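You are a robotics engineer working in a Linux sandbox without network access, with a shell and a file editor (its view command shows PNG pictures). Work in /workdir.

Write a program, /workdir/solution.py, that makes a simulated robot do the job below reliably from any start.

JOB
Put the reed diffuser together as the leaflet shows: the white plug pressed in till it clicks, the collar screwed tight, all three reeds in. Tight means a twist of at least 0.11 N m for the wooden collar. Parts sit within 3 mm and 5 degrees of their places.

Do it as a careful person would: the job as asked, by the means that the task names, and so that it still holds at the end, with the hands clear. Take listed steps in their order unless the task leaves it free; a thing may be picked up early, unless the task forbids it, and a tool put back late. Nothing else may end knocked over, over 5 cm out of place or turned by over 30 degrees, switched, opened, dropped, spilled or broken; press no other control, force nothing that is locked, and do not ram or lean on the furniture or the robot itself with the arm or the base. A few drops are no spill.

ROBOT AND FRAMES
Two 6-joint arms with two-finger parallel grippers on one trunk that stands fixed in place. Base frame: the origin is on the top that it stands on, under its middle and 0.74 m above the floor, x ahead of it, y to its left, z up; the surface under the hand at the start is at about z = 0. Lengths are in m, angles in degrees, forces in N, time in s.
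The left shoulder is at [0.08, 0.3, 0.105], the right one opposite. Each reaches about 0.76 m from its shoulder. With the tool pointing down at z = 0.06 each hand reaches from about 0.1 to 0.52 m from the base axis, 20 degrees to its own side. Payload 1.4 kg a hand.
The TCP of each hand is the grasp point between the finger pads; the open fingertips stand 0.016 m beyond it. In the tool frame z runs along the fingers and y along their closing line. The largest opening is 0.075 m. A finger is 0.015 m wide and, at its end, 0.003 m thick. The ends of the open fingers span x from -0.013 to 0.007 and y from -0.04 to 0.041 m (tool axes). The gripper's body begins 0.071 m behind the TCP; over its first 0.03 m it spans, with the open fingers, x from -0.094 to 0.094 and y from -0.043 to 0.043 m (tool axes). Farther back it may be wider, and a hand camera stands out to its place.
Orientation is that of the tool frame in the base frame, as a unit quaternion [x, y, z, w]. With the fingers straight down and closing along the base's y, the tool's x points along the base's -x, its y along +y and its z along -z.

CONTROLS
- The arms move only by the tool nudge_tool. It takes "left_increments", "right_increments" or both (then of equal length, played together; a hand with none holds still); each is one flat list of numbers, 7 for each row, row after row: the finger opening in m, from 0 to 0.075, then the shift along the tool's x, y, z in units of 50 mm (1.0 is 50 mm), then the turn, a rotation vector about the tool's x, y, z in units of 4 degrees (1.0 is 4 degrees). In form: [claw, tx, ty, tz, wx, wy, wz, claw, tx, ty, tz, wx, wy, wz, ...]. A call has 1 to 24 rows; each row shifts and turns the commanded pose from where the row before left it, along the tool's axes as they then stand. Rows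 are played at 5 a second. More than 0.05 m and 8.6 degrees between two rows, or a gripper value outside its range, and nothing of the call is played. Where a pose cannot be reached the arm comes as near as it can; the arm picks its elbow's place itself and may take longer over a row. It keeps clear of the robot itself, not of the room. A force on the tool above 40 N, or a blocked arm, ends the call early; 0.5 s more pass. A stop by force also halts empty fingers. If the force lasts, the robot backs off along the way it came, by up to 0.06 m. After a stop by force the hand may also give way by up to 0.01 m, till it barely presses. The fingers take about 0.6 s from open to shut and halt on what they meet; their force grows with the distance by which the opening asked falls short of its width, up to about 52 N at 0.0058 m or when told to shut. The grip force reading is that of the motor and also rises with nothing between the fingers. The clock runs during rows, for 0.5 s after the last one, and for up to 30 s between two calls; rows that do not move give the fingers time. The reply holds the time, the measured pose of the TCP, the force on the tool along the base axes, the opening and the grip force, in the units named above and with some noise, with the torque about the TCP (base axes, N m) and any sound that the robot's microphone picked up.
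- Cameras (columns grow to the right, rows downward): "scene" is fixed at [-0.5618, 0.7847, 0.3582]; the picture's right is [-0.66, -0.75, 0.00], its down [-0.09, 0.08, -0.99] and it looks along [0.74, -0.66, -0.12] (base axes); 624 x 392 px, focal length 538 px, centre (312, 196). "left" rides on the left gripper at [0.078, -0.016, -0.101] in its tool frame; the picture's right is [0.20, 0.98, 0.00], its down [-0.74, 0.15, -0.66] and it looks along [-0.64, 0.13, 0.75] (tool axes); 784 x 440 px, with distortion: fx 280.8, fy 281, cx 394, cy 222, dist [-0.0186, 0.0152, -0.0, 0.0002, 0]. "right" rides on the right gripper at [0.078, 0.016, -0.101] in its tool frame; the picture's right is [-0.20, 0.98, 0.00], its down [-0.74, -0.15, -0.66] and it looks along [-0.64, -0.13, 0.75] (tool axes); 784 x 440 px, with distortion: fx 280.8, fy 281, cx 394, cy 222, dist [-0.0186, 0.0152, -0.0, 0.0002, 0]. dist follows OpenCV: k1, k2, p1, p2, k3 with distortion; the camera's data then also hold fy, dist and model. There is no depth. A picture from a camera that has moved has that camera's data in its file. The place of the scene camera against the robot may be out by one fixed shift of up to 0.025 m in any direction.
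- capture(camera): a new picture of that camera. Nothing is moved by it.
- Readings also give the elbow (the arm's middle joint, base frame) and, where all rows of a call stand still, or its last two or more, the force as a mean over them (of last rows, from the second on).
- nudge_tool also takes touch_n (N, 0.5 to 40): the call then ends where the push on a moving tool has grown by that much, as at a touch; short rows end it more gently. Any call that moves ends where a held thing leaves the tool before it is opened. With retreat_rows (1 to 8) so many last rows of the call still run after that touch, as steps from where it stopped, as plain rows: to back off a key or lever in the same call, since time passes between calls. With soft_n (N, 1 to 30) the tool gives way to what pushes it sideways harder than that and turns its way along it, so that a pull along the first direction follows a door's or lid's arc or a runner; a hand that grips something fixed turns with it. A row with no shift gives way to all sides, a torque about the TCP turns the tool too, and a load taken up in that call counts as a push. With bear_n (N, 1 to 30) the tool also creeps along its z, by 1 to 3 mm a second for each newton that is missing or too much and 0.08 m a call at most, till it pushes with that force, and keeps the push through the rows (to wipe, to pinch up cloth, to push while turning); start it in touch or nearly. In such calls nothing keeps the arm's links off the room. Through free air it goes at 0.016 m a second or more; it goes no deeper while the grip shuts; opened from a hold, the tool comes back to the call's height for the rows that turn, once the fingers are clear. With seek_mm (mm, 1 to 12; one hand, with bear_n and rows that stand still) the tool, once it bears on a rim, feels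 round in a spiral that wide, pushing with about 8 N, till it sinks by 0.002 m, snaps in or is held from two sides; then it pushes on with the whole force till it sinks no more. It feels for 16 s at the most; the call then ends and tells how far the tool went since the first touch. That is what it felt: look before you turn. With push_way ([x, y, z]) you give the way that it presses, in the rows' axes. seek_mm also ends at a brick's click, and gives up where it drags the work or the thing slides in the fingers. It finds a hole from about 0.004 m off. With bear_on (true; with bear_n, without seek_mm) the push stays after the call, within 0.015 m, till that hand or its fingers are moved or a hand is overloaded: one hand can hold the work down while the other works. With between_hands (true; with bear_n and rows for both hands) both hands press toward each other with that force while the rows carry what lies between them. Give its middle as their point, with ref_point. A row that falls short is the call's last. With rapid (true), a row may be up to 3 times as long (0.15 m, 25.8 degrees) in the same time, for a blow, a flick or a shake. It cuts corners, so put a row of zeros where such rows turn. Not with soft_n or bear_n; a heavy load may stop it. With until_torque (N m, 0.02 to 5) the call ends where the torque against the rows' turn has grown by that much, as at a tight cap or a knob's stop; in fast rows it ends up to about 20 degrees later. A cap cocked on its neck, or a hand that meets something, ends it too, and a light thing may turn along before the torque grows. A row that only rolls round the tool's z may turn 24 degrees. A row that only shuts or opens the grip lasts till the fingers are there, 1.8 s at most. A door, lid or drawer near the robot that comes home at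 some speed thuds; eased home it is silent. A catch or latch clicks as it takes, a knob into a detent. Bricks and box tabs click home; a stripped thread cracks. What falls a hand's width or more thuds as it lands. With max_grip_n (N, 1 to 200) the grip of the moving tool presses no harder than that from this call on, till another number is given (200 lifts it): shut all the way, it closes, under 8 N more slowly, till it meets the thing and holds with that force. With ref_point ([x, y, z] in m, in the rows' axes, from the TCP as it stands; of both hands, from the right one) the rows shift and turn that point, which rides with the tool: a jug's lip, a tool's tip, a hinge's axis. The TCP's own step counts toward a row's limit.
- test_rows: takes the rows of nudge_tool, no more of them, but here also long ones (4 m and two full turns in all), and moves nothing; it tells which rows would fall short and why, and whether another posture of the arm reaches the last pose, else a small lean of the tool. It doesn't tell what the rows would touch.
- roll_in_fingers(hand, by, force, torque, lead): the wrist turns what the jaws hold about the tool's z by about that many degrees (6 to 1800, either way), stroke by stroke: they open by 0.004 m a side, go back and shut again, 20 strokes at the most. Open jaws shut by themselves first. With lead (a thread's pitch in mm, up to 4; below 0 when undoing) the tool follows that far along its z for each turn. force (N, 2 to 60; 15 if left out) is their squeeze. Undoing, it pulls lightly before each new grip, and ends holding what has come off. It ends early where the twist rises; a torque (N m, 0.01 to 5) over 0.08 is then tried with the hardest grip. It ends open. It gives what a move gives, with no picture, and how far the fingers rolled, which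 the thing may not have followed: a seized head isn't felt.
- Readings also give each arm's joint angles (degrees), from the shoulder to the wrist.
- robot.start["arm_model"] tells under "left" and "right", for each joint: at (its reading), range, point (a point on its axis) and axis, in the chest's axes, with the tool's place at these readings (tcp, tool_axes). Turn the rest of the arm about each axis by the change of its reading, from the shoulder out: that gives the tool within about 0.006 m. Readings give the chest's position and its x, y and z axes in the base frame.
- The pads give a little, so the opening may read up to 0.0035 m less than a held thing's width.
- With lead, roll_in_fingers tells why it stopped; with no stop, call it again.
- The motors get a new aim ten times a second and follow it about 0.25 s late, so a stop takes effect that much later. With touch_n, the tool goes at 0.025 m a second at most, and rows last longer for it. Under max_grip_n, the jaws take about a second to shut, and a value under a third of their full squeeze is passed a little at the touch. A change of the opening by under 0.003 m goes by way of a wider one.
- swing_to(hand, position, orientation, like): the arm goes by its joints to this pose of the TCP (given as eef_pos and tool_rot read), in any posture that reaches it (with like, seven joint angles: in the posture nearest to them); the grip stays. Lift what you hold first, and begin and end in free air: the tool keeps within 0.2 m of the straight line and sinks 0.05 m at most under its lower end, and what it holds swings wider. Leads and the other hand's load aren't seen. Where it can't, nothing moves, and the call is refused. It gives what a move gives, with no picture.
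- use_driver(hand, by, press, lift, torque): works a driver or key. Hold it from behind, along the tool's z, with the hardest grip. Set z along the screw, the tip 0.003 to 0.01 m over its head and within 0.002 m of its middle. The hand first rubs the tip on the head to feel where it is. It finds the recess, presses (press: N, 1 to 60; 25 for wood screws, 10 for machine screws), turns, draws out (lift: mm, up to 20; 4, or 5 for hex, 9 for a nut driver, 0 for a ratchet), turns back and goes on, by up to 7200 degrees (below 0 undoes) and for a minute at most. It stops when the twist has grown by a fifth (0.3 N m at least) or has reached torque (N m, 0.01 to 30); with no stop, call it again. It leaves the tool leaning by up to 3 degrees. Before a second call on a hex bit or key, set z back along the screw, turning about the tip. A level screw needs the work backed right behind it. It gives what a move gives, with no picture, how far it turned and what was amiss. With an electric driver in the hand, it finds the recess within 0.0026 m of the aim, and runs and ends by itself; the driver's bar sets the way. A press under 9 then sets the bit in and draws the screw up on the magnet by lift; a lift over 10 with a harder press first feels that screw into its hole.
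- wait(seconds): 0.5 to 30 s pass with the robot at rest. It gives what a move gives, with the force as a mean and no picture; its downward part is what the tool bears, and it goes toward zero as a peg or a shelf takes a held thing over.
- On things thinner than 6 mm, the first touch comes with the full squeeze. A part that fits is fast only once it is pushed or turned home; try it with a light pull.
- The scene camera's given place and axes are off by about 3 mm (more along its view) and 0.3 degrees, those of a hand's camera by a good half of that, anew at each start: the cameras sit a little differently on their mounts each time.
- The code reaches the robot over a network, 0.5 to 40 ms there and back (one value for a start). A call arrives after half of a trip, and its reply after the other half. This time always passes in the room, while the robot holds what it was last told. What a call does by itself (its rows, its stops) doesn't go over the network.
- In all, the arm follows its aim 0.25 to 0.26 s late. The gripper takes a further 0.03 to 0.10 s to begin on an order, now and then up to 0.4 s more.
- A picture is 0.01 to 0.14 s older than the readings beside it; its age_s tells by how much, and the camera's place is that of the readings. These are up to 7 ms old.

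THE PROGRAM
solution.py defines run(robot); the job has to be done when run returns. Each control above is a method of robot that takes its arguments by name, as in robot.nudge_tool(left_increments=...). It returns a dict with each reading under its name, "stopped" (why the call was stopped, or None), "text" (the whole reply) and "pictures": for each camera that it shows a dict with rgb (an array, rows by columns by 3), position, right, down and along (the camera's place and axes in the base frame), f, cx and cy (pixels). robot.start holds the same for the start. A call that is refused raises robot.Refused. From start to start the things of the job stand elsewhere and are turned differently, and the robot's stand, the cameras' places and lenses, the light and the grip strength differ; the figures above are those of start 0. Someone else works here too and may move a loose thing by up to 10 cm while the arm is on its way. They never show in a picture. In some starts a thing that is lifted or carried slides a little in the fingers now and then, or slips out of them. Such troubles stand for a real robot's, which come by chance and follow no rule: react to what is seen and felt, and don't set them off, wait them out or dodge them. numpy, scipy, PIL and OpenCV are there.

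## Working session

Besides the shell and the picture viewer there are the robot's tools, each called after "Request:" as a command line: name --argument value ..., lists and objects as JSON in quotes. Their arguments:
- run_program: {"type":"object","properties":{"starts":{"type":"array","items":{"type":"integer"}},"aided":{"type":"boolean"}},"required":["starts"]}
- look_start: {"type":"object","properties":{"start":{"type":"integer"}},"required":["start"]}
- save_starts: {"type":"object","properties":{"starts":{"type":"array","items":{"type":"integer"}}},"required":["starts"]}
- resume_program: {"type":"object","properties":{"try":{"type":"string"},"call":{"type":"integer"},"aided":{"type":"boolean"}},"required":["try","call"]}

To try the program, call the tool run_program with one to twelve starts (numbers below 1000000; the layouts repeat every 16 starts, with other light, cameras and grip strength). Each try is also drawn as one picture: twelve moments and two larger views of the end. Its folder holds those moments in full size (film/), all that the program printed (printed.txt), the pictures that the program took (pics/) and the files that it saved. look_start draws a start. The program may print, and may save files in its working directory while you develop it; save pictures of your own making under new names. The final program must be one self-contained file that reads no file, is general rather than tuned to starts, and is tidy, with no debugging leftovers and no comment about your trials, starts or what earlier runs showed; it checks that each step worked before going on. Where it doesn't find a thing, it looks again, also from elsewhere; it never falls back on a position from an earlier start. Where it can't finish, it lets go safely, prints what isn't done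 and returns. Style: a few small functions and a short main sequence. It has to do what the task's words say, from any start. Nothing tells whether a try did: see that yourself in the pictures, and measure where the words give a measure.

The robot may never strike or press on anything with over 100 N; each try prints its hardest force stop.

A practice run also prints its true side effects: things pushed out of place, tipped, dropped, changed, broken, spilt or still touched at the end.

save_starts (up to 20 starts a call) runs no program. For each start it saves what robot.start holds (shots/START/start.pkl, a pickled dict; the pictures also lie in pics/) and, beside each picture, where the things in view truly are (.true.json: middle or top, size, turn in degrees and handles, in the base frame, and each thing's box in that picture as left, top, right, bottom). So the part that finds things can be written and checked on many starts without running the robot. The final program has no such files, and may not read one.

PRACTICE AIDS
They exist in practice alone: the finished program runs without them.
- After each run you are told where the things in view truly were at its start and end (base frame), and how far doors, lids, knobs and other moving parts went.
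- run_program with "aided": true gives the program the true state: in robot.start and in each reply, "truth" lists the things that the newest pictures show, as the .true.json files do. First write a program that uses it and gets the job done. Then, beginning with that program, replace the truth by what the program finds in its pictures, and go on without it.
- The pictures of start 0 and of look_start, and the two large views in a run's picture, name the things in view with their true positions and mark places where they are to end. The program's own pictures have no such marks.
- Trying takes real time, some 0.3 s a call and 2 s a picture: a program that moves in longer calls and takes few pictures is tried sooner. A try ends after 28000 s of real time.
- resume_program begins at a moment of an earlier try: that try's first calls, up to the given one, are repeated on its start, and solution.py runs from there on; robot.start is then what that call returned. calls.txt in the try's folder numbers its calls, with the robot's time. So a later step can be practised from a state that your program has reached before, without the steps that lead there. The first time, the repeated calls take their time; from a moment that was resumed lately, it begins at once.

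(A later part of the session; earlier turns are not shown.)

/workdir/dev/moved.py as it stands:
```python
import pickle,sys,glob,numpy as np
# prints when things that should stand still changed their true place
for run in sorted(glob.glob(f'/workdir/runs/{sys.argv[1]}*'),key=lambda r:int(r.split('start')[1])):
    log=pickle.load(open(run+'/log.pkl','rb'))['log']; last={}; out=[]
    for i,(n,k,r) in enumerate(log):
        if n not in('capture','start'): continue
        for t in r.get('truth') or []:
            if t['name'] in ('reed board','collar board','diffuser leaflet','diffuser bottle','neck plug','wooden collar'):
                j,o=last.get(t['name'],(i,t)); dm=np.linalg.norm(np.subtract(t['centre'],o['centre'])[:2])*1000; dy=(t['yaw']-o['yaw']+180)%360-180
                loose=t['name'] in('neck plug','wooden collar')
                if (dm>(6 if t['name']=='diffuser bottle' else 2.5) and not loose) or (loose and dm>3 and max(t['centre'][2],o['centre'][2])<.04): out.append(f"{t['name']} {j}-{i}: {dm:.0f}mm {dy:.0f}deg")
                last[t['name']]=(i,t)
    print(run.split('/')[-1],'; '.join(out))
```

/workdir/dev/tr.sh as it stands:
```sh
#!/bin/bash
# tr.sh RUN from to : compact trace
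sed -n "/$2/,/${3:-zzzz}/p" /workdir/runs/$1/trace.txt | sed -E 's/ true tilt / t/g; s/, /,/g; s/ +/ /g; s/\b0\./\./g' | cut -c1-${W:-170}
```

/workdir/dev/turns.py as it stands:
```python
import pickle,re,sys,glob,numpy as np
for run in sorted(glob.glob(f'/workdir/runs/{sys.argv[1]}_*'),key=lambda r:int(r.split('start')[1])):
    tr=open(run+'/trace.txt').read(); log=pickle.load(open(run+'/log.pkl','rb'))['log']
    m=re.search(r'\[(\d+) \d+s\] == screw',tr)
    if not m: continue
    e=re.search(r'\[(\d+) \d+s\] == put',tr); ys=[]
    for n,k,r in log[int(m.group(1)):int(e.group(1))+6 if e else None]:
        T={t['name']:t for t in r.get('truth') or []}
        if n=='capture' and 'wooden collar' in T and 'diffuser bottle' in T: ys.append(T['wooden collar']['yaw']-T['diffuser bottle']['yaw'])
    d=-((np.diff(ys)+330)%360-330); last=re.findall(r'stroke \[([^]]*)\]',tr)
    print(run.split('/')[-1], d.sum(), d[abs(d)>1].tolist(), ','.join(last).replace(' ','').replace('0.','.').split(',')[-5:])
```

Request:
run_program --starts '[51,52,53,54,55,56,57,58,59,60,61,62]' --aided true

```text
start 51: the program ran to its end; ended at 888 s after 510 calls; force stops 0; side effects: none; picture: runs/027_start51/film.png
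truly, at the start (base frame, m): diffuser bottle middle [0.419, 0.123, 0.05], turned -155.0 degrees; diffuser reed middle [0.269, -0.048, 0.097], turned -73.0 degrees; diffuser reed middle [0.317, -0.086, 0.097], turned -73.0 degrees; diffuser reed middle [0.365, -0.123, 0.097], turned -73.0 degrees; neck plug middle [0.188, 0.145, 0.01], turned 49.0 degrees; wooden collar middle [0.401, 0.349, 0.024], turned 95.0 degrees; collar board middle [0.337, 0.287, 0.005], turned -86.0 degrees; reed board middle [0.315, -0.085, 0.02], turned -73.0 degrees; diffuser leaflet middle [0.593, 0.108, 0.133], turned -91.0 degrees
truly, at the end (base frame, m): diffuser bottle middle [0.428, 0.119, 0.05], turned 172.0 degrees; diffuser reed middle [0.43, 0.126, 0.095], turned -48.0 degrees; diffuser reed middle [0.422, 0.121, 0.095], turned -56.0 degrees; diffuser reed middle [0.433, 0.117, 0.095], turned -49.0 degrees; neck plug middle [0.428, 0.119, 0.098], turned 18.0 degrees; wooden collar middle [0.428, 0.119, 0.099], turned 25.0 degrees; collar board middle [0.337, 0.287, 0.005], turned -86.0 degrees; reed board middle [0.316, -0.085, 0.02], turned -73.0 degrees
The diffuser is put together.

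start 52: the program ran to its end; ended at 848 s after 478 calls; force stops 0; side effects: none; picture: runs/027_start52/film.png
truly, at the start (base frame, m): diffuser bottle middle [0.324, 0.061, 0.05], turned -100.0 degrees; diffuser reed middle [0.18, -0.07, 0.097], turned -92.0 degrees; diffuser reed middle [0.213, -0.121, 0.097], turned -92.0 degrees; diffuser reed middle [0.246, -0.172, 0.097], turned -92.0 degrees; neck plug middle [0.245, 0.353, 0.01], turned -160.0 degrees; wooden collar middle [0.186, 0.246, 0.024], turned 45.0 degrees; collar board middle [0.212, 0.241, 0.005], turned -81.0 degrees; diffuser leaflet middle [0.509, 0.041, 0.133], turned -92.0 degrees; reed board middle [0.211, -0.12, 0.02], turned -92.0 degrees
truly, at the end (base frame, m): diffuser bottle middle [0.324, 0.063, 0.05], turned -119.0 degrees; diffuser reed middle [0.323, 0.068, 0.095], turned -70.0 degrees; diffuser reed middle [0.318, 0.06, 0.095], turned -86.0 degrees; diffuser reed middle [0.329, 0.062, 0.095], turned -56.0 degrees; neck plug middle [0.324, 0.063, 0.098], turned 54.0 degrees; wooden collar middle [0.324, 0.063, 0.099], turned 11.0 degrees; collar board middle [0.212, 0.241, 0.005], turned -81.0 degrees; reed board middle [0.211, -0.12, 0.02], turned -92.0 degrees; diffuser leaflet middle [0.509, 0.041, 0.133], turned -92.0 degrees
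The diffuser is put together.

start 53: the program ran to its end; ended at 909 s after 516 calls; force stops 0; side effects: none; picture: runs/027_start53/film.png
truly, at the start (base frame, m): diffuser bottle middle [0.359, -0.012, 0.05], turned 10.0 degrees; diffuser reed middle [0.269, -0.106, 0.097], turned -82.0 degrees; diffuser reed middle [0.311, -0.15, 0.097], turned -82.0 degrees; diffuser reed middle [0.353, -0.195, 0.097], turned -82.0 degrees; neck plug middle [0.423, 0.066, 0.01], turned -9.0 degrees; collar board middle [0.305, 0.198, 0.005], turned -67.0 degrees; reed board middle [0.309, -0.15, 0.02], turned -82.0 degrees; diffuser leaflet middle [0.595, -0.017, 0.133], turned -88.0 degrees
truly, at the end (base frame, m): diffuser bottle middle [0.369, -0.008, 0.05], turned -43.0 degrees; diffuser reed middle [0.369, -0.001, 0.095], turned -72.0 degrees; diffuser reed middle [0.365, -0.013, 0.095], turned -84.0 degrees; diffuser reed middle [0.374, -0.006, 0.095], turned -57.0 degrees; neck plug middle [0.369, -0.008, 0.098], turned -61.0 degrees; wooden collar middle [0.369, -0.008, 0.099], turned -14.0 degrees; collar board middle [0.305, 0.198, 0.005], turned -67.0 degrees; reed board middle [0.309, -0.149, 0.02], turned -82.0 degrees
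The diffuser is put together.

start 54: the program ran to its end; ended at 1488 s after 819 calls; force stops 0; side effects: none; picture: runs/027_start54/film.png
truly, at the start (base frame, m): diffuser bottle middle [0.389, 0.092, 0.05], turned 82.0 degrees; diffuser reed middle [0.253, -0.061, 0.097], turned -76.0 degrees; diffuser reed middle [0.3, -0.101, 0.097], turned -76.0 degrees; diffuser reed middle [0.346, -0.141, 0.097], turned -76.0 degrees; neck plug middle [0.404, 0.17, 0.01], turned -158.0 degrees; wooden collar middle [0.378, 0.275, 0.02], turned 32.0 degrees; collar board middle [0.287, 0.255, 0.005], turned -100.0 degrees; diffuser leaflet middle [0.579, 0.128, 0.133], turned -80.0 degrees; reed board middle [0.297, -0.1, 0.02], turned -76.0 degrees
truly, at the end (base frame, m): diffuser bottle middle [0.389, 0.094, 0.05], turned 51.0 degrees; diffuser reed middle [0.384, 0.098, 0.095], turned -54.0 degrees; diffuser reed middle [0.392, 0.089, 0.095], turned -61.0 degrees; diffuser reed middle [0.396, 0.096, 0.095], turned -69.0 degrees; neck plug middle [0.389, 0.094, 0.098], turned -132.0 degrees; wooden collar middle [0.389, 0.094, 0.099], turned -1.0 degrees; collar board middle [0.287, 0.255, 0.005], turned -100.0 degrees; reed board middle [0.297, -0.1, 0.02], turned -76.0 degrees; diffuser leaflet middle [0.579, 0.128, 0.133], turned -80.0 degrees
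Setback: the bottle is not seen where it was.
Setback: the bottle is not seen where it was.
The diffuser is put together.

start 55: the program ran to its end; ended at 922 s after 532 calls; force stops 0; side effects: none; picture: runs/027_start55/film.png
truly, at the start (base frame, m): diffuser bottle middle [0.316, -0.093, 0.05], turned 109.0 degrees; diffuser reed middle [0.23, -0.216, 0.097], turned -91.0 degrees; diffuser reed middle [0.267, -0.271, 0.097], turned -90.0 degrees; diffuser reed middle [0.303, -0.322, 0.097], turned -90.0 degrees; wooden collar middle [0.22, 0.052, 0.024], turned 157.0 degrees; reed board middle [0.265, -0.27, 0.02], turned -90.0 degrees; collar board middle [0.274, 0.094, 0.005], turned -78.0 degrees; diffuser leaflet middle [0.525, -0.029, 0.133], turned -96.0 degrees
truly, at the end (base frame, m): diffuser bottle middle [0.319, -0.096, 0.05], turned 82.0 degrees; diffuser reed middle [0.321, -0.091, 0.095], turned -65.0 degrees; diffuser reed middle [0.313, -0.097, 0.095], turned -52.0 degrees; diffuser reed middle [0.32, -0.103, 0.095], turned -25.0 degrees; neck plug middle [0.319, -0.096, 0.098], turned 8.0 degrees; wooden collar middle [0.319, -0.096, 0.099], turned 92.0 degrees; reed board middle [0.265, -0.27, 0.02], turned -90.0 degrees; collar board middle [0.274, 0.094, 0.005], turned -78.0 degrees
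The diffuser is put together.

start 56: the program ran to its end; ended at 1489 s after 754 calls; force stops 0; side effects: none; picture: runs/027_start56/film.png
truly, at the start (base frame, m): diffuser bottle middle [0.088, -0.058, 0.05], turned 168.0 degrees; diffuser reed middle [0.182, -0.171, 0.097], turned -90.0 degrees; diffuser reed middle [0.217, -0.221, 0.097], turned -90.0 degrees; diffuser reed middle [0.252, -0.271, 0.097], turned -90.0 degrees; wooden collar middle [0.339, 0.025, 0.015], turned 64.0 degrees; reed board middle [0.215, -0.22, 0.02], turned -90.0 degrees; diffuser leaflet middle [0.504, -0.076, 0.133], turned -87.0 degrees; collar board middle [0.217, 0.148, 0.005], turned -91.0 degrees; box leaflet middle [0.749, -0.32, 0.013], turned -90.0 degrees
truly, at the end (base frame, m): diffuser bottle middle [0.083, -0.064, 0.05], turned 140.0 degrees; diffuser reed middle [0.08, -0.058, 0.095], turned -120.0 degrees; diffuser reed middle [0.087, -0.07, 0.095], turned -132.0 degrees; diffuser reed middle [0.087, -0.058, 0.095], turned -1.0 degrees; neck plug middle [0.083, -0.064, 0.098], turned -29.0 degrees; wooden collar middle [0.083, -0.064, 0.099], turned 115.0 degrees; reed board middle [0.216, -0.22, 0.02], turned -90.0 degrees; collar board middle [0.217, 0.148, 0.005], turned -91.0 degrees; diffuser leaflet middle [0.504, -0.076, 0.133], turned -87.0 degrees
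Setback: the plug is not seen where it was.
Setback: the plug is not seen in the fingers.
The diffuser is put together.

start 57: the program ran to its end; ended at 952 s after 544 calls; force stops 0; side effects: none; picture: runs/027_start57/film.png
truly, at the start (base frame, m): diffuser bottle middle [0.199, 0.036, 0.05], turned 112.0 degrees; diffuser reed middle [0.285, -0.108, 0.097], turned -91.0 degrees; diffuser reed middle [0.318, -0.159, 0.097], turned -91.0 degrees; diffuser reed middle [0.352, -0.21, 0.097], turned -91.0 degrees; wooden collar middle [0.403, 0.006, 0.015], turned 14.0 degrees; collar board middle [0.297, 0.192, 0.005], turned -89.0 degrees; reed board middle [0.317, -0.158, 0.02], turned -91.0 degrees; diffuser leaflet middle [0.581, 0.024, 0.133], turned -90.0 degrees
truly, at the end (base frame, m): diffuser bottle middle [0.198, 0.039, 0.05], turned 90.0 degrees; diffuser reed middle [0.193, 0.043, 0.095], turned -100.0 degrees; diffuser reed middle [0.198, 0.032, 0.095], turned -55.0 degrees; diffuser reed middle [0.2, 0.045, 0.095], turned -46.0 degrees; neck plug middle [0.198, 0.039, 0.098], turned -7.0 degrees; wooden collar middle [0.198, 0.039, 0.099], turned -58.0 degrees; collar board middle [0.297, 0.192, 0.005], turned -89.0 degrees; reed board middle [0.317, -0.158, 0.02], turned -91.0 degrees
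Setback: the plug is not seen where it was.
The diffuser is put together.

start 58: the program ran to its end; ended at 892 s after 526 calls; force stops 0; side effects: none; picture: runs/027_start58/film.png
truly, at the start (base frame, m): diffuser bottle middle [0.264, -0.05, 0.05], turned -82.0 degrees; diffuser reed middle [0.267, -0.217, 0.097], turned -90.0 degrees; diffuser reed middle [0.302, -0.271, 0.097], turned -90.0 degrees; neck plug middle [0.258, 0.124, 0.019], turned 5.0 degrees; wooden collar middle [0.231, 0.196, 0.02], turned 41.0 degrees; reed board middle [0.265, -0.22, 0.02], turned -90.0 degrees; collar board middle [0.243, 0.106, 0.005], turned -81.0 degrees; diffuser leaflet middle [0.539, -0.035, 0.133], turned -95.0 degrees; box leaflet middle [0.799, -0.32, 0.013], turned -90.0 degrees
truly, at the end (base frame, m): diffuser bottle middle [0.267, -0.048, 0.05], turned -129.0 degrees; diffuser reed middle [0.262, -0.043, 0.095], turned -94.0 degrees; diffuser reed middle [0.267, -0.053, 0.095], turned -80.0 degrees; diffuser reed middle [0.271, -0.045, 0.095], turned -34.0 degrees; neck plug middle [0.267, -0.048, 0.098], turned -42.0 degrees; wooden collar middle [0.267, -0.048, 0.099], turned -119.0 degrees; reed board middle [0.267, -0.22, 0.02], turned -90.0 degrees; collar board middle [0.243, 0.106, 0.005], turned -81.0 degrees
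The diffuser is put together.

start 59: the program ran to its end; ended at 829 s after 483 calls; force stops 0; side effects: none; picture: runs/027_start59/film.png
truly, at the start (base frame, m): diffuser bottle middle [0.294, 0.037, 0.05], turned 49.0 degrees; diffuser reed middle [0.169, -0.121, 0.097], turned -80.0 degrees; diffuser reed middle [0.212, -0.165, 0.097], turned -80.0 degrees; diffuser reed middle [0.255, -0.208, 0.097], turned -80.0 degrees; neck plug middle [0.235, 0.307, 0.01], turned 128.0 degrees; wooden collar middle [0.103, 0.116, 0.015], turned -158.0 degrees; collar board middle [0.215, 0.17, 0.005], turned -90.0 degrees; reed board middle [0.21, -0.164, 0.02], turned -80.0 degrees; diffuser leaflet middle [0.501, 0.017, 0.133], turned -90.0 degrees
truly, at the end (base frame, m): diffuser bottle middle [0.294, 0.038, 0.05], turned 28.0 degrees; diffuser reed middle [0.294, 0.044, 0.095], turned -62.0 degrees; diffuser reed middle [0.288, 0.037, 0.095], turned -73.0 degrees; diffuser reed middle [0.298, 0.032, 0.095], turned -85.0 degrees; neck plug middle [0.294, 0.038, 0.098], turned 2.0 degrees; wooden collar middle [0.294, 0.038, 0.099], turned 121.0 degrees; collar board middle [0.215, 0.17, 0.005], turned -90.0 degrees; reed board middle [0.21, -0.164, 0.02], turned -80.0 degrees
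The diffuser is put together.

start 60: the program ran to its end; ended at 1598 s after 787 calls; force stops 0; side effects: none; picture: runs/027_start60/film.png
truly, at the start (base frame, m): diffuser bottle middle [0.131, 0.152, 0.05], turned 165.0 degrees; diffuser reed middle [0.235, -0.064, 0.097], turned -91.0 degrees; diffuser reed middle [0.269, -0.114, 0.097], turned -91.0 degrees; neck plug middle [0.14, 0.003, 0.01], turned -38.0 degrees; wooden collar middle [0.389, 0.116, 0.015], turned 90.0 degrees; collar board middle [0.281, 0.249, 0.005], turned -70.0 degrees; reed board middle [0.267, -0.113, 0.02], turned -91.0 degrees; diffuser leaflet middle [0.561, 0.084, 0.133], turned -90.0 degrees; box leaflet middle [0.799, -0.22, 0.013], turned -90.0 degrees
truly, at the end (base frame, m): diffuser bottle middle [0.126, 0.155, 0.05], turned 113.0 degrees; diffuser reed middle [0.12, 0.153, 0.095], turned -34.0 degrees; diffuser reed middle [0.131, 0.15, 0.095], turned -38.0 degrees; diffuser reed middle [0.128, 0.162, 0.094], turned -60.0 degrees; neck plug middle [0.126, 0.155, 0.098], turned -75.0 degrees; wooden collar middle [0.126, 0.155, 0.099], turned 25.0 degrees; collar board middle [0.281, 0.249, 0.005], turned -70.0 degrees; reed board middle [0.267, -0.113, 0.02], turned -91.0 degrees; diffuser leaflet middle [0.561, 0.084, 0.133], turned -90.0 degrees
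Setback: the reed cannot be watched over the bottle.
Setback: the reed cannot be watched over the bottle.
Setback: the reed cannot be watched over the bottle.
Setback: the reed cannot be watched over the bottle.
Setback: the reed cannot be watched over the bottle.
The diffuser is put together.

start 61: the program ran to its end; ended at 921 s after 496 calls; force stops 0; side effects: none; picture: runs/027_start61/film.png
truly, at the start (base frame, m): diffuser bottle middle [0.186, -0.191, 0.05], turned 147.0 degrees; diffuser reed middle [0.283, -0.221, 0.097], turned -90.0 degrees; diffuser reed middle [0.315, -0.27, 0.097], turned -90.0 degrees; diffuser reed middle [0.347, -0.32, 0.096], turned -125.0 degrees; neck plug middle [0.307, 0.043, 0.019], turned 93.0 degrees; wooden collar middle [0.19, -0.104, 0.015], turned -118.0 degrees; reed board middle [0.316, -0.271, 0.02], turned -90.0 degrees; collar board middle [0.312, 0.043, 0.005], turned -86.0 degrees; diffuser leaflet middle [0.587, -0.041, 0.133], turned -93.0 degrees
truly, at the end (base frame, m): diffuser bottle middle [0.195, -0.183, 0.05], turned 119.0 degrees; diffuser reed middle [0.194, -0.177, 0.095], turned -117.0 degrees; diffuser reed middle [0.192, -0.186, 0.095], turned -109.0 degrees; diffuser reed middle [0.2, -0.187, 0.095], turned -80.0 degrees; neck plug middle [0.195, -0.183, 0.098], turned 50.0 degrees; wooden collar middle [0.195, -0.183, 0.099], turned -139.0 degrees; reed board middle [0.316, -0.271, 0.02], turned -89.0 degrees; collar board middle [0.312, 0.043, 0.005], turned -86.0 degrees
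The diffuser is put together.

start 62: the program ran to its end; ended at 905 s after 506 calls; force stops 0; side effects: none; picture: runs/027_start62/film.png
truly, at the start (base frame, m): diffuser bottle middle [0.129, 0.047, 0.05], turned 103.0 degrees; diffuser reed middle [0.232, -0.121, 0.097], turned -90.0 degrees; diffuser reed middle [0.267, -0.171, 0.097], turned -90.0 degrees; diffuser reed middle [0.303, -0.218, 0.097], turned -90.0 degrees; neck plug middle [0.154, -0.113, 0.01], turned -16.0 degrees; wooden collar middle [0.342, 0.24, 0.019], turned 170.0 degrees; reed board middle [0.265, -0.17, 0.02], turned -90.0 degrees; collar board middle [0.256, 0.156, 0.005], turned -90.0 degrees; diffuser leaflet middle [0.526, 0.013, 0.133], turned -87.0 degrees
truly, at the end (base frame, m): diffuser bottle middle [0.131, 0.049, 0.05], turned 62.0 degrees; diffuser reed middle [0.127, 0.052, 0.095], turned -105.0 degrees; diffuser reed middle [0.131, 0.043, 0.095], turned -105.0 degrees; diffuser reed middle [0.134, 0.055, 0.095], turned -51.0 degrees; neck plug middle [0.131, 0.049, 0.098], turned -147.0 degrees; wooden collar middle [0.131, 0.049, 0.099], turned 24.0 degrees; reed board middle [0.265, -0.17, 0.02], turned -90.0 degrees; collar board middle [0.256, 0.156, 0.005], turned -90.0 degrees
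The diffuser is put together.
```

```bash
cd /workdir && cp -r src /tmp/src_027b && python dev/turns.py 027; python dev/moved.py 027_ | cut -c1-200; grep -B6 -A2 SETBACK runs/027_start60/trace.txt | cut -c1-200 | head -90
```

```text
027_start51 720.0 [110.0, 111.0, 111.0, 112.0, 112.0, 112.0, 52.0] ['.08', '.12', '.21', '.23', '.24']
027_start52 720.0 [126.0, 127.0, 126.0, 126.0, 126.0, 89.0] ['.04', '.07', '.16', '.23', '.3']
027_start53 719.0 [104.0, 105.0, 104.0, 104.0, 105.0, 103.0, 94.0] ['.11', '.18', '.26', '.18', '.25']
027_start54 718.0 [110.0, 111.0, 111.0, 111.0, 112.0, 112.0, 51.0] ['.08', '.1', '.29', '.25', '.25']
027_start55 721.0 [98.0, 97.0, 96.0, 98.0, 96.0, 96.0, 98.0, 42.0] ['.04', '.13', '.18', '.22', '.27']
027_start56 720.0 [141.0, 141.0, 142.0, 142.0, 140.0, 14.0] ['.03', '.12', '.14', '.23', '.21']
027_start57 720.0 [127.0, 126.0, 127.0, 127.0, 127.0, 86.0] ['.04', '.08', '.16', '.29', '.21']
027_start58 720.0 [104.0, 104.0, 104.0, 102.0, 104.0, 103.0, 99.0] ['.12', '.25', '.18', '.23', '.27']
027_start59 720.0 [111.0, 112.0, 112.0, 112.0, 112.0, 111.0, 50.0] ['.07', '.08', '.14', '.25', '.26']
027_start60 719.0 [103.0, 104.0, 103.0, 106.0, 104.0, 103.0, 96.0] ['.06', '.18', '.2', '.23', '.27']
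027_start61 719.0 [105.0, 102.0, 106.0, 103.0, 111.0, 111.0, 81.0] ['.05', '.1', '.14', '.21', '.18']
027_start62 720.0 [120.0, 119.0, 120.0, 120.0, 119.0, 118.0, 4.0] ['.01', '.1', '.26', '.24', '.25']
027_start51 
027_start52 
027_start53 diffuser bottle 299-313: 6mm -43deg
027_start54 diffuser bottle 483-489: 9mm 0deg; diffuser bottle 494-502: 9mm 0deg; diffuser bottle 608-614: 11mm 0deg; diffuser bottle 619-627: 10mm 0deg
027_start55 
027_start56 neck plug 121-124: 59mm 0deg
027_start57 neck plug 64-67: 78mm 1deg
027_start58 
027_start59 
027_start60 
027_start61 diffuser bottle 278-297: 6mm -27deg
027_start62 
[310 528s] == put_in_reed call 310
[310 528s] pick reed right 40
[314 538s]  sight [1.0] moved [-0.1, -0.2, -0.7] err [0.3, -0.4, -1.2] true tilt 1
[317 540s]  sight [1.0] moved [0.2, -0.8, -0.8] err [0.5, -1.1, -1.9] true tilt 1
[322 545s]  sight [1.0] moved [-0.3, 0.9, -0.4] err [0.1, -0.3, -2.3] true tilt 1
[323 547s]  grip 0.004 [-28.5, 0.0, -28.3]
[325 554s] SETBACK the reed cannot be watched over the bottle []
[342 618s] locate bottle 4 True [0.79] [([126.2, 154.6, 100.0], 0, 'err [0.2, -0.4, 0.0] true tilt 0')]
[352 638s]  aligned 3 of 3 [16, 16, 16] [126.5, 154.7, 113.0]
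[352 638s]  ribs 46.0 -75.0
[352 638s] free [0.73, 0.74, 0.87, 0.78] 3 []
[352 638s] == put_in_reed call 352
[353 645s] SETBACK the reed cannot be watched over the bottle []
[370 703s] locate bottle 4 True [0.74] [([126.9, 154.9, 100.0], 0, 'err [0.9, -0.1, 0.0] true tilt 0')]
[380 722s]  aligned 3 of 3 [16, 16, 16] [126.8, 154.5, 113.0]
[380 722s]  ribs 44.0 -75.0
[380 722s] free [0.81, 0.84, 0.85, 0.9] 3 []
[380 722s] == put_in_reed call 380
[381 728s] SETBACK the reed cannot be watched over the bottle []
[425 825s] locate bottle 13 True [0.85] [([126.8, 154.7, 100.0], 0, 'err [0.8, -0.3, 0.0] true tilt 0')]
[435 843s]  aligned 3 of 3 [16, 16, 16] [126.7, 154.6, 113.0]
--
[525 1017s] locate reed 24 True [0.76, 0.77, 0.63, 0.76, 0.4] [([302.7, -10.1, 2.7], 90, 'err [1.7, -0.1, -0.3] true tilt 90'), ([269.7, -114.1, 96.5], 1, 'err [0.7, -0.1, -0.5] true tilt 1'), ([304.4
[525 1017s] pick reed right 40
[529 1033s]  sight [1.0] moved [0.2, -0.5, -0.9] err [0.9, 0.4, -1.4] true tilt 1
[532 1035s]  sight [1.0] moved [0.2, -0.1, 0.5] err [1.1, 0.4, -0.8] true tilt 1
[536 1039s]  sight [1.0] moved [-0.0, 0.0, 0.2] err [1.0, 0.4, -0.6] true tilt 1
[537 1041s]  grip 0.0039 [-28.7, 0.0, -29.0]
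[539 1049s] SETBACK the reed cannot be watched over the bottle []
[555 1097s] locate bottle 4 True [0.86] [([126.8, 154.5, 100.0], 0, 'err [0.8, -0.5, 0.0] true tilt 0')]
[565 1117s]  aligned 3 of 3 [16, 16, 16] [126.9, 154.3, 113.0]
[565 1117s]  ribs 46.0 -75.0
[565 1117s] free [0.79, 0.89, 0.81, 0.72] 3 []
[565 1117s] == put_in_reed call 565
[567 1125s] SETBACK the reed cannot be watched over the bottle []
[583 1172s] locate bottle 4 True [0.75] [([126.8, 154.9, 100.0], 0, 'err [0.8, -0.1, 0.0] true tilt 0')]
[593 1188s]  aligned 3 of 3 [16, 16, 16] [126.9, 154.9, 113.0]
```

View /workdir/runs/027_start60/film.png

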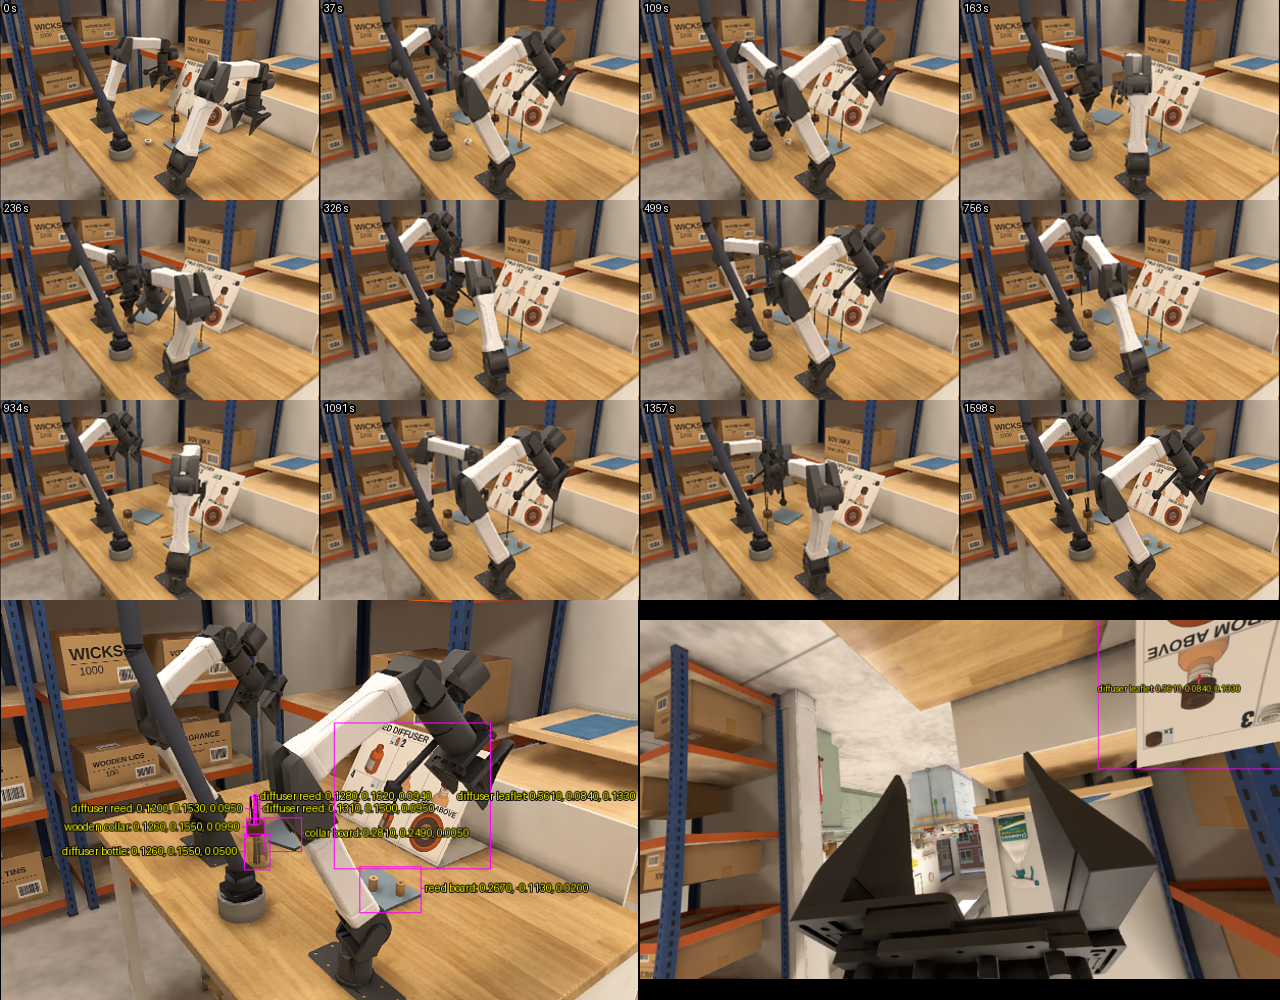

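```bash
cd /workdir && W=230 dev/tr.sh 027_start54 440 680
```

```text
(no output)
```

```bash
cd /workdir && W=200 dev/tr.sh 027_start60 435 790 | grep -v "sight\|ribs"; cat dev/moved.py; cat dev/off.py
```

```text
[435 843s] aligned 3 of 3 [16,16,16] [126.7,154.6,113.0]
[435 843s] free [.73,.78,.78,.78] 3 []
[435 843s] == put_in_reed call 435
[435 843s] SET DOWN
[446 876s] sink 3 over lowest -.7 top 46.3 [-1.13 -.29 4.92]
[525 1017s] locate reed 24 True [.76,.77,.63,.76,.4] [([302.7,-10.1,2.7],90,'err [1.7,-.1,-.3] t90'),([269.7,-114.1,96.5],1,'err [.7,-.1,-.5] t1'),([304.4,-164.8,96.5],1,'err [1.4,.2,-.5] t1')]
[525 1017s] pick reed right 40
[537 1041s] grip .0039 [-28.7,.0,-29.0]
[539 1049s] SETBACK the reed cannot be watched over the bottle []
[555 1097s] locate bottle 4 True [.86] [([126.8,154.5,100.0],0,'err [.8,-.5,.0] t0')]
[565 1117s] aligned 3 of 3 [16,16,16] [126.9,154.3,113.0]
[565 1117s] free [.79,.89,.81,.72] 3 []
[565 1117s] == put_in_reed call 565
[567 1125s] SETBACK the reed cannot be watched over the bottle []
[583 1172s] locate bottle 4 True [.75] [([126.8,154.9,100.0],0,'err [.8,-.1,.0] t0')]
[593 1188s] aligned 3 of 3 [16,16,16] [126.9,154.9,113.0]
[593 1188s] free [.77,.87,.83,.87] 3 []
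[593 1188s] == put_in_reed call 593
[594 1195s] stance 75.0 2 lookouts
[602 1217s] aligned 2 of 3 [25,28] [127.4,154.1,113.0]
[602 1217s] hold [.9,.92,.91,.0,.92] tip-head [-11.5,35.3,15.5] tilt 1.1 H [-31.9,.2,-28.7] part err [1.1,.5,1.0] t1 head err [1.4,-.9,-.3] t0
[612 1226s] aligned 2 of 3 [28,25] [127.3,154.3,113.0]
[612 1226s] hold [.72,.9,.92,.0,.94] tip-head [-.7,7.0,7.0] tilt .2 H [-32.6,.8,-27.9] part err [1.3,1.3,1.5] t1 head err [1.3,-.7,-.3] t0
[625 1249s] lower True off [1.4,1.1,.2,.4,.9,1.0,.8,.7,.4,.3,.6,1.3,.5] Fz [3.0,2.4,2.3,-.7,-2.0,2.7,-1.4,3.0,1.9,1.8,2.2,-1.4,2.2]
[643 1290s] aligned 4 of 4 [16,16,16,16] [127.2,154.2,113.0]
[643 1290s] free [.76,.82,.74,.79,.81] 2 [(np.float64(3.9),'err [-.6,-.9,1.5] t3')]
[643 1290s] == put_in_reed call 643
[643 1290s] pick reed right 70
[656 1318s] sink 3 over lowest 3.8 top None [-1.34 .32 4.89]
[657 1321s] grip .0039 [-43.7,.0,-1.4]
[660 1335s] stance 97.5 2 lookouts
[669 1372s] aligned 2 of 3 [21,29] [126.9,154.6,113.0]
[669 1372s] hold [.75,.92,.94,.0,.95] tip-head [-20.8,-26.9,15.9] tilt 1.2 H [-45.7,-.4,.0] part err [.2,-.5,1.3] t1 head err [.9,-.4,-.3] t0
[681 1391s] aligned 2 of 3 [29,21] [127.6,154.7,113.0]
[681 1391s] hold [.92,.94,.93,.0,.94] tip-head [-6.0,-2.8,7.5] tilt .1 H [-46.0,-.6,.7] part err [.6,-.1,1.0] t0 head err [1.6,-.3,-.3] t0
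[691 1406s] aligned 2 of 3 [21,29] [127.1,154.7,113.0]
[691 1406s] hold [.89,.95,.97,.0,.93] tip-head [-5.0,-4.2,7.8] tilt .1 H [-46.8,.9,.7] part err [.2,-.4,2.3] t0 head err [1.1,-.3,-.3] t0
[704 1428s] lower True off [.5,1.0,.5,.6,.7,.9,.5,.6,1.3,.6,.6,.2,1.3] Fz [1.0,1.4,1.4,1.4,1.2,.2,.3,1.2,1.4,.5,1.1,.9,1.1]
[722 1471s] aligned 4 of 4 [16,16,16,16] [127.6,154.6,113.0]
[722 1471s] free [.69,.94,.79,.82,.75] 1 [(np.float64(3.9),'err [-.2,-.6,1.5] t3'),(np.float64(2.9),'err [1.5,-1.5,.5] t2')]
[722 1471s] == put_in_reed call 722
[722 1471s] pick reed right 40
[735 1494s] grip .0042 [-30.4,.0,-28.3]
[737 1499s] stance 67.5 2 lookouts
[745 1525s] aligned 2 of 3 [25,28] [126.9,153.9,113.0]
[745 1525s] hold [.89,.86,.92,.0,1.0] tip-head [35.2,-9.1,15.9] tilt 1.1 H [-34.3,.7,-28.4] part err [1.0,.3,2.4] t0 head err [.9,-1.1,-.3] t0
[756 1536s] aligned 2 of 3 [28,26] [127.1,154.3,113.0]
[756 1536s] hold [.77,.88,.9,.0,.84] tip-head [6.1,-1.8,10.0] tilt .3 H [-37.3,-.3,-30.9] part err [1.5,.9,5.5] t1 head err [1.1,-.7,-.3] t0
[769 1558s] lower True off [1.8,.4,.4,.7,.4,.2,.5,1.2,.6,.9,.3,.5,.2] Fz [2.5,1.5,.1,2.3,2.5,1.8,.8,-.7,1.9,1.8,1.0,2.0,2.0]
[787 1598s] aligned 4 of 4 [16,16,16,16] [127.0,154.8,113.0]
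[787 1598s] free [.72,.91,.85,.86,.83] 0 [(np.float64(3.9),'err [-.4,-1.6,1.5] t3'),(np.float64(3.6),'err [1.1,-1.3,.5] t2'),(np.float64(4.1),'err [2.3,2.6,.5] t2')]
[787 1598s] end; real 3197 cpu 453 {'nudge_tool': 1788,'wait': 352,'capture': 326}
import pickle,sys,glob,numpy as np
# prints when things that should stand still changed their true place
for run in sorted(glob.glob(f'/workdir/runs/{sys.argv[1]}*'),key=lambda r:int(r.split('start')[1])):
    log=pickle.load(open(run+'/log.pkl','rb'))['log']; last={}; out=[]
    for i,(n,k,r) in enumerate(log):
        if n not in('capture','start'): continue
        for t in r.get('truth') or []:
            if t['name'] in ('reed board','collar board','diffuser leaflet','diffuser bottle','neck plug','wooden collar'):
                j,o=last.get(t['name'],(i,t)); dm=np.linalg.norm(np.subtract(t['centre'],o['centre'])[:2])*1000; dy=(t['yaw']-o['yaw']+180)%360-180
                loose=t['name'] in('neck plug','wooden collar')
                if (dm>(6 if t['name']=='diffuser bottle' else 2.5) and not loose) or (loose and dm>3 and max(t['centre'][2],o['centre'][2])<.04): out.append(f"{t['name']} {j}-{i}: {dm:.0f}mm {dy:.0f}deg")
                last[t['name']]=(i,t)
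    print(run.split('/')[-1],'; '.join(out))
import glob, json, sys
for f in sorted(glob.glob('/workdir/src/[a-y]_*.py')): exec(compile(open(f).read(), f, 'exec'))
import pickle, time
np.set_printoptions(precision=4, suppress=True, linewidth=170)
def load(run, cache=None):
    d = pickle.load(open(f'/workdir/runs/{run}/log.pkl', 'rb')); log = d['log']
    class R: start = pickle.load(open(f'/workdir/dev/cache_{cache}.pkl', 'rb'))[0] if cache is not None else log[0][2]
    arms = [Arm(R, s) for s in ('left', 'right')]
    if run[:3] in ('019', '020'): d['errors'] = pickle.load(open(f"/workdir/dev/err_{run.split('start')[1]}.pkl", 'rb'))
    for a, e in zip(arms, d['errors']): a.set_error(e)
    views = []; truth = {}
    for i, (name, kw, r) in enumerate(log):
        for a in arms:
            if name == 'nudge_tool' and a.side + '_increments' in kw: a.opening = kw[a.side + '_increments'][-7]
            if a.side + '_gripper_width' in r: a.reply = r
        if r.get('truth'):
            truth = dict(truth); truth.update({t['name']: t for t in r['truth']}); rs = [t for t in r['truth'] if t['name'] == 'diffuser reed']
            if len(rs) == 3: truth['reeds'] = rs
        if name == 'capture' and kw['camera'] != 'scene' and 'pictures' in r:
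            v = View(arms[kw['camera'] == 'right'], r['pictures'][kw['camera']]); v.truth = truth; v.index = i; v.hands = [(a.pose(), a.width()) for a in arms]; views.append(v)
    return arms, views, d
def zoom(view, point, span, size=380, curves=(), gamma=1.0):
    """A virtual upright camera aimed at the point."""
    point = np.array(point, float); z = unit(point - view.origin); x = np.cross(z, UP) if abs(z[2]) < .985 else -view.pose[:3, 0]; x = unit(x - z * (x @ z)); y = np.cross(z, x)
    g = (np.arange(size) - size / 2 + .5) / size * span
    uv = view.project(point + g[None, :, None] * x + g[:, None, None] * y).astype(np.float32)
    im = cv2.remap(view.rgb, uv[..., 0], uv[..., 1], cv2.INTER_CUBIC); im = (255 * (im / 255.) ** gamma).astype(np.uint8)
    for c in curves:
        d = np.asarray(c) - view.origin; d = d * (np.linalg.norm(point - view.origin) / (d @ z))[:, None]
        for p in np.c_[d @ x, d @ y] / span * size + size / 2 - .5: cv2.circle(im, tuple((p * 16).astype(int).tolist()), 10, (0, 255, 0), -1, cv2.LINE_AA, 4)
    return im
def sheet(tiles, cols, path='/tmp/a.png'):
    tiles = list(tiles) + [np.zeros_like(tiles[0])] * (-len(tiles) % cols)
    cv2.imwrite(path, np.vstack([np.hstack(tiles[i:i + cols]) for i in range(0, len(tiles), cols)])[..., ::-1])
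def ring(c, r, n=24): a = np.arange(n) * 2 * np.pi / n; return np.array(c) + r * np.c_[np.cos(a), np.sin(a), 0 * a]
SURV = {s: (f'020_start{s}' if s in (9, 13, 14, 15) else f'019_start{s}') for s in range(16)}
def all_truth(d):
    T = {}; reeds = []
    for _, _, r in d['log']:
        for t in r.get('truth') or []:
            if t['name'] == 'diffuser reed':
                if not any(np.linalg.norm(np.subtract(t['centre'], u['centre'])) < .02 for u in reeds): reeds.append(t)
            else: T[t['name']] = t
    T['reeds'] = reeds
    return T
def room_of(s):
    arms, views, d = load(SURV[s]); room = Room(arms[0].robot); room.arms = arms
    return room, views, all_truth(d)
def load2(run):
    """Views of a run with the new dev log (pictures from pics/)."""
    d = pickle.load(open(f'/workdir/runs/{run}/log.pkl', 'rb')); log = d['log']
    class R: start = log[0][2]
    files = [f for f in sorted(glob.glob(f'/workdir/runs/{run}/pics/*.png'), key=lambda f: int(f.split('/')[-1].split('_')[0])) if not f.split('/')[-1].startswith('000')]
    caps = [i for i, l in enumerate(log) if l[0] == 'capture']; files = files[len(files) - len(caps):]
    arms = [Arm(R, s) for s in ('left', 'right')]
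    for a, e in zip(arms, d['errors']): a.set_error(e)
    class Lazy(dict):
        def __missing__(s, i):
            for a in arms: a.reply = next(l[2] for l in log[i::-1] if a.side + '_gripper_width' in l[2])
            side = log[i][1]['camera']; p = dict(log[i][2]['pictures'][side], rgb=cv2.imread(files[caps.index(i)])[..., ::-1].copy())
            v = s[i] = View(arms[side == 'right'], p); v.hands = {a.side: (a.pose(), a.width()) for a in arms}
            v.truth = {t['name']: t for t in log[i][2].get('truth') or []}; v.reeds = [t for t in log[i][2].get('truth') or [] if t['name'] == 'diffuser reed']
            return v
    d['caps'] = caps
    return arms, Lazy(), d
def dots(view, shape, pose): return carry(pose, shape.outline(view, pose)[0])
import re
def room_at(run, call, loaded=None):
    """The room as of the last snapshot before this call, with the arms as they stood at it."""
    arms, V, d = loaded or load2(run); start, snaps = pickle.load(open(f'/workdir/runs/{run}/snaps.pkl', 'rb'))
    state = ([s for s in snaps if s['call'] <= call] or snaps[:1])[-1]; room = Room(arms[0].robot); room.arms = arms
    for t, dd in zip(room.things, state['things']): t.__dict__.update(dd)
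    for a, dd, h in zip(arms, state['arms'], state['held']):
        a.hold = dd['hold']; a.held = None if h is None else room.things[h]
        a.reply = next(l[2] for l in d['log'][call::-1] if a.side + '_gripper_width' in l[2]); a.relax()
    room.__dict__.update(state['room']); return room, V, d
def events(run, word): return [(int(m.group(1)), m.group(2)) for m in re.finditer(r'\[(\d+) \d+s\] +' + word + r'(.*)', open(f'/workdir/runs/{run}/trace.txt').read())]
def views_before(V, d, call, n):
    caps = [c for c in d['caps'] if c <= call]
    return [V[c] for c in caps[-(18 if n == 20 and call < 65 else n):]]
def true_reeds(views):
    out = []
    for v in views[::-1]:
        for t in v.reeds:
            if not any(np.linalg.norm(np.subtract(t['centre'], u['centre'])) < .004 for u in out): out.append(t)
    return out
RUNS = sorted((r.split('/')[-1] for r in glob.glob('/workdir/runs/0*') if int(r.split('/')[-1][:3]) >= 22), key=lambda r: (r[:3], int(r.split('start')[1])))
```

```bash
cd /workdir && ls -la runs/027_start54 | head -20; cat dev/tr.sh; grep -n "SETBACK\|==" runs/027_start54/trace.txt | cut -c1-150
```

```text
total 12160
drwxr-xr-x   4 agent agent    4096 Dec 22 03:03 .
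drwxr-xr-x 110 agent agent    4096 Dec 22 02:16 ..
-rw-r--r--   1 agent agent   17394 Jan  1  1970 calls.txt
drwxr-xr-x   2 agent agent    4096 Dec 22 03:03 film
-rw-r--r--   1 agent agent 1802760 Jan  1  1970 film.png
-rw-r--r--   1 agent agent 5491944 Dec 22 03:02 log.pkl
drwxr-xr-x   2 agent agent   12288 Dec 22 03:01 pics
-rw-r--r--   1 agent agent     122 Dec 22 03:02 printed.txt
-rw-r--r--   1 agent agent 4984350 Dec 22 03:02 snaps.pkl
-rw-r--r--   1 agent agent   99016 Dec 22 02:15 solution.py
-rw-r--r--   1 agent agent   12683 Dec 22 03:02 trace.txt
#!/bin/bash
# tr.sh RUN from to : compact trace
sed -n "/$2/,/${3:-zzzz}/p" /workdir/runs/$1/trace.txt | sed -E 's/ true tilt / t/g; s/, /,/g; s/ +/ /g; s/\b0\./\./g' | cut -c1-${W:-170}
5:[60 71s] == set_plug_in call 60
18:[108 182s] == press_plug_home call 108
24:[124 207s] == set_collar_on call 124
37:[174 287s] == screw_collar_tight call 174
62:[314 509s] == put_reeds_in call 314
66:[328 540s] == put_in_reed call 328
81:[393 652s] == put_in_reed call 393
96:[460 790s] == put_in_reed call 460
105:[494 849s] SETBACK the bottle is not seen where it was [0.43, 0.45, 0.65, 0.0]
111:[550 941s] == put_in_reed call 550
124:[619 1106s] SETBACK the bottle is not seen where it was [0.41, 0.51, 0.45, 0.0]
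129:[648 1166s] == put_in_reed call 648
```

```bash
cd /workdir && W=230 dev/tr.sh 027_start54 '\[460 ' | grep -v "sight\|ribs"; cat dev/calls.py; python dev/calls.py 027_start54 478 503
```

```text
[460 790s] aligned 4 of 4 [16,16,16,16] [392.1,94.5,113.0]
[460 790s] free [.69,.76,.81,.86,.84] 1 [(np.float64(.0),'err [2.1,.9,.5] t0'),(np.float64(1.8),'err [3.9,-1.4,.5] t0')]
[460 790s] == put_in_reed call 460
[460 790s] pick reed left 40
[473 812s] grip .0039 [-32.3,.0,-31.3]
[475 819s] stance 315.0 2 lookouts
[483 834s] aligned 2 of 3 [21,23] [390.9,95.7,113.0]
[483 834s] hold [.66,.9,.92,.0,.91] tip-head [23.7,23.4,44.2] tilt 1.0 H [-48.4,-.2,-56.9] part err [1.3,.9,28.7] t1 head err [.9,1.7,-.3] t0
[494 849s] SETBACK the bottle is not seen where it was [.43,.45,.65,.0]
[512 885s] locate bottle 4 False [.37,.39] [([390.9,95.7,100.0],0,'err [.9,1.7,.0] t0')]
[540 922s] locate bottle 13 True [.72] [([390.5,95.2,100.0],0,'err [.5,1.2,.0] t0')]
[550 941s] aligned 3 of 3 [16,16,16] [391.5,94.9,113.0]
[550 941s] free [.83,.89,.82,.88] 1 [(np.float64(.0),'err [2.1,.3,.5] t0'),(np.float64(1.3),'err [2.3,2.5,.5] t0')]
[550 941s] == put_in_reed call 550
[550 941s] SET DOWN
[560 974s] sink 3 over lowest -7.6 top 39.4 [-1.58 .36 3.15]
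[582 1035s] locate reed 6 True [.58,.6,.29,.8,.52,.33,.75,.28,.35,.39] [([387.1,96.3,95.5],0,'err [2.1,.3,.5] t0'),([394.3,91.5,95.5],1,'err [2.3,2.5,.5] t0'),([333.3,19.5,3.5],91,'err [3.3,.5,.5] t90')]
[582 1035s] pick reed left 80
[597 1064s] sink 3 over lowest 3.5 top None [-1.34 1.09 5.48]
[598 1066s] grip .004 [-44.5,.0,4.7]
[600 1077s] stance 300.0 2 lookouts
[608 1093s] aligned 2 of 3 [19,20] [392.4,95.0,113.0]
[608 1093s] hold [.91,.99,.94,.0,.98] tip-head [25.7,25.4,42.6] tilt .3 H [-74.0,1.9,2.1] part err [3.5,1.1,27.1] t0 head err [2.4,1.0,-.3] t0
[619 1106s] SETBACK the bottle is not seen where it was [.41,.51,.45,.0]
[637 1140s] locate bottle 4 True [.89] [([391.7,93.8,100.0],0,'err [2.7,-.2,.0] t0')]
[648 1166s] aligned 3 of 3 [16,16,16] [391.6,94.3,113.0]
[648 1166s] free [.61,.86,.88,.92] 1 [(np.float64(2.6),'err [2.0,-.2,.5] t2'),(np.float64(1.3),'err [.5,.8,.5] t1')]
[648 1166s] == put_in_reed call 648
[648 1166s] SET DOWN
[653 1186s] sink 3 over lowest 12.2 top 1.7 [-1.12 .43 4.91]
[731 1320s] locate reed 24 True [.81,.8,.65,.63,.62,.66,.43,.16] [([386.0,97.8,95.5],3,'err [2.0,-.2,.5] t2'),([392.5,89.8,95.5],1,'err [.5,.8,.5] t1'),([325.6,20.0,2.7],90,'err [-1.4,.0,-.3] t90')]
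[731 1320s] pick reed left 80
[746 1358s] sink 3 over lowest 3.8 top None [-2.01 -1.5 5.34]
[747 1360s] grip .0039 [-43.7,.0,9.2]
[749 1374s] stance 307.5 2 lookouts
[757 1391s] aligned 2 of 3 [19,22] [391.0,95.1,113.0]
[757 1391s] hold [.71,.96,.91,.0,.88] tip-head [27.4,23.2,16.4] tilt 1.9 H [-44.0,-.1,6.2] part err [1.1,1.1,-1.2] t2 head err [2.0,1.1,-.3] t0
[767 1402s] aligned 2 of 3 [22,19] [392.2,94.3,113.0]
[767 1402s] hold [.76,.93,.93,.0,.88] tip-head [5.9,4.9,8.5] tilt .1 H [-45.4,2.3,7.7] part err [4.3,.1,-.0] t0 head err [3.2,.3,-.3] t0
[777 1414s] aligned 2 of 3 [19,22] [391.9,95.9,113.0]
[777 1414s] hold [.78,.96,.92,.0,.97] tip-head [1.4,5.2,6.8] tilt .5 H [-45.1,2.2,5.8] part err [3.0,1.6,.3] t0 head err [2.9,1.9,-.3] t0
[788 1426s] aligned 2 of 3 [22,19] [392.5,95.7,113.0]
[788 1426s] hold [.63,.92,.94,.0,.89] tip-head [5.3,3.9,7.0] tilt .1 H [-45.3,4.7,6.8] part err [5.0,1.8,-.5] t0 head err [3.5,1.7,-.3] t0
[801 1449s] lower True off [.5,1.2,1.1,1.3,.7,.4,1.0,.9,.5,1.0,.1,1.1,1.2] Fz [.7,1.0,1.1,1.2,1.0,1.5,-.1,1.5,1.3,1.3,1.1,1.8,1.1]
[819 1488s] aligned 4 of 4 [16,17,16,16] [391.3,93.8,113.0]
[819 1488s] free [.62,.84,.81,.86,.82] 0 [(np.float64(2.6),'err [1.6,-.8,.5] t2'),(np.float64(1.3),'err [1.7,-1.9,.5] t0'),(np.float64(4.1),'err [-.1,.2,.5] t2')]
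[819 1488s] end; real 2797 cpu 300 {'nudge_tool': 1688,'wait': 213,'capture': 333}
import pickle,sys,numpy as np
run,a,b=sys.argv[1],int(sys.argv[2]),int(sys.argv[3])
log=pickle.load(open(f'/workdir/runs/{run}/log.pkl','rb'))['log']
for i in range(a,b+1):
    n,k,r=log[i]; side=next((s for s in('left','right') if s+'_increments' in k),None)
    s=f"{i} {r.get('t')} {n[:5]} "
    if side:
        rows=np.reshape(k[side+'_increments'],(-1,7)); s+=f"{side[0]} n{len(rows)} o{rows[-1,0]:.3f} "+' '.join(f'{x}={v}' for x,v in k.items() if 'incre' not in x and x!='push_way')
        s+=f" p{(np.array(r[side+'_eef_pos'])*1000).round(1).tolist()} F{r.get(side+'_mean force',r[side+'_contact_force'])} M{r[side+'_moment']} w{r[side+'_gripper_width']}"
    if n=='capture':
        s+=k['camera']+' '+' '.join(f"{t['name'].split()[-1]}{(np.array(t['centre'])*1000).round().astype(int).tolist()}t{t['tilt']}" for t in r.get('truth') or [] if t['name'].split()[-1] in (sys.argv[4:] or ['reed','bottle']))
    if n!='wait': print(s.replace(', ',','))
478 None captu right bottle[390,94,50]t0 reed[385,96,95]t0 reed[392,89,95]t0 reed[412,119,216]t1
479 832.2 nudge r n19 o0.075  p[481.9,44.4,215.1] F[-4.0,-2.9,-1.3] M[-0.01,0.02,0.02] w0.0749
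481 None captu right bottle[390,94,50]t0 reed[385,96,95]t0 reed[392,89,95]t0 reed[412,119,216]t1
483 None captu left bottle[390,94,50]t0 reed[385,96,95]t0 reed[392,89,95]t0 reed[412,119,216]t1
484 836.5 nudge l n7 o0.000  p[395.0,99.1,228.5] F[2.2,0.0,2.0] M[0.06,-0.03,0.0] w0.004
485 839.1 nudge l n10 o0.000  p[392.9,95.9,227.1] F[-0.9,0.9,-2.1] M[0.02,-0.11,0.02] w0.004
486 840.6 nudge l n5 o0.000  p[393.9,94.1,228.7] F[-3.8,2.4,-4.2] M[0.0,-0.01,0.06] w0.004
487 841.3 nudge r n1 o0.075  p[480.8,44.8,213.7] F[4.3,0.4,0.7] M[-0.03,-0.02,0.0] w0.0749
489 None captu right bottle[385,86,54]t10 reed[375,77,97]t13 reed[381,72,97]t12 reed[395,100,179]t0
490 847.2 nudge r n20 o0.075  p[421.4,13.7,190.2] F[-0.8,-1.0,1.5] M[-0.11,0.04,-0.03] w0.0749
492 None captu right bottle[385,86,54]t10 reed[375,78,97]t13 reed[380,73,97]t12 reed[395,100,179]t0
494 None captu left bottle[385,86,54]t10 reed[375,77,97]t13 reed[380,73,97]t12 reed[395,100,179]t0
496 851.8 nudge l n4 o0.000  p[412.2,115.8,235.3] F[-2.7,0.6,-2.6] M[0.02,-0.01,0.03] w0.004
498 855.2 nudge l n9 o0.000  p[279.4,344.5,313.5] F[-0.1,0.1,-1.9] M[0.02,-0.07,-0.05] w0.004
499 858.6 nudge r n14 o0.075  p[261.4,-328.8,301.2] F[0.2,1.1,-2.1] M[0.0,-0.09,-0.04] w0.0749
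500 867.0 nudge r n16 o0.075  p[305.8,56.6,163.6] F[-1.6,-2.4,0.0] M[-0.05,0.07,0.04] w0.0749
502 None captu right bottle[390,94,50]t0 reed[385,96,95]t0 reed[392,89,95]t0 reed[281,341,264]t2
503 870.0 nudge r n6 o0.075  p[436.8,-6.2,147.2] F[-5.6,-2.8,-2.7] M[0.12,0.03,0.01] w0.0749
```

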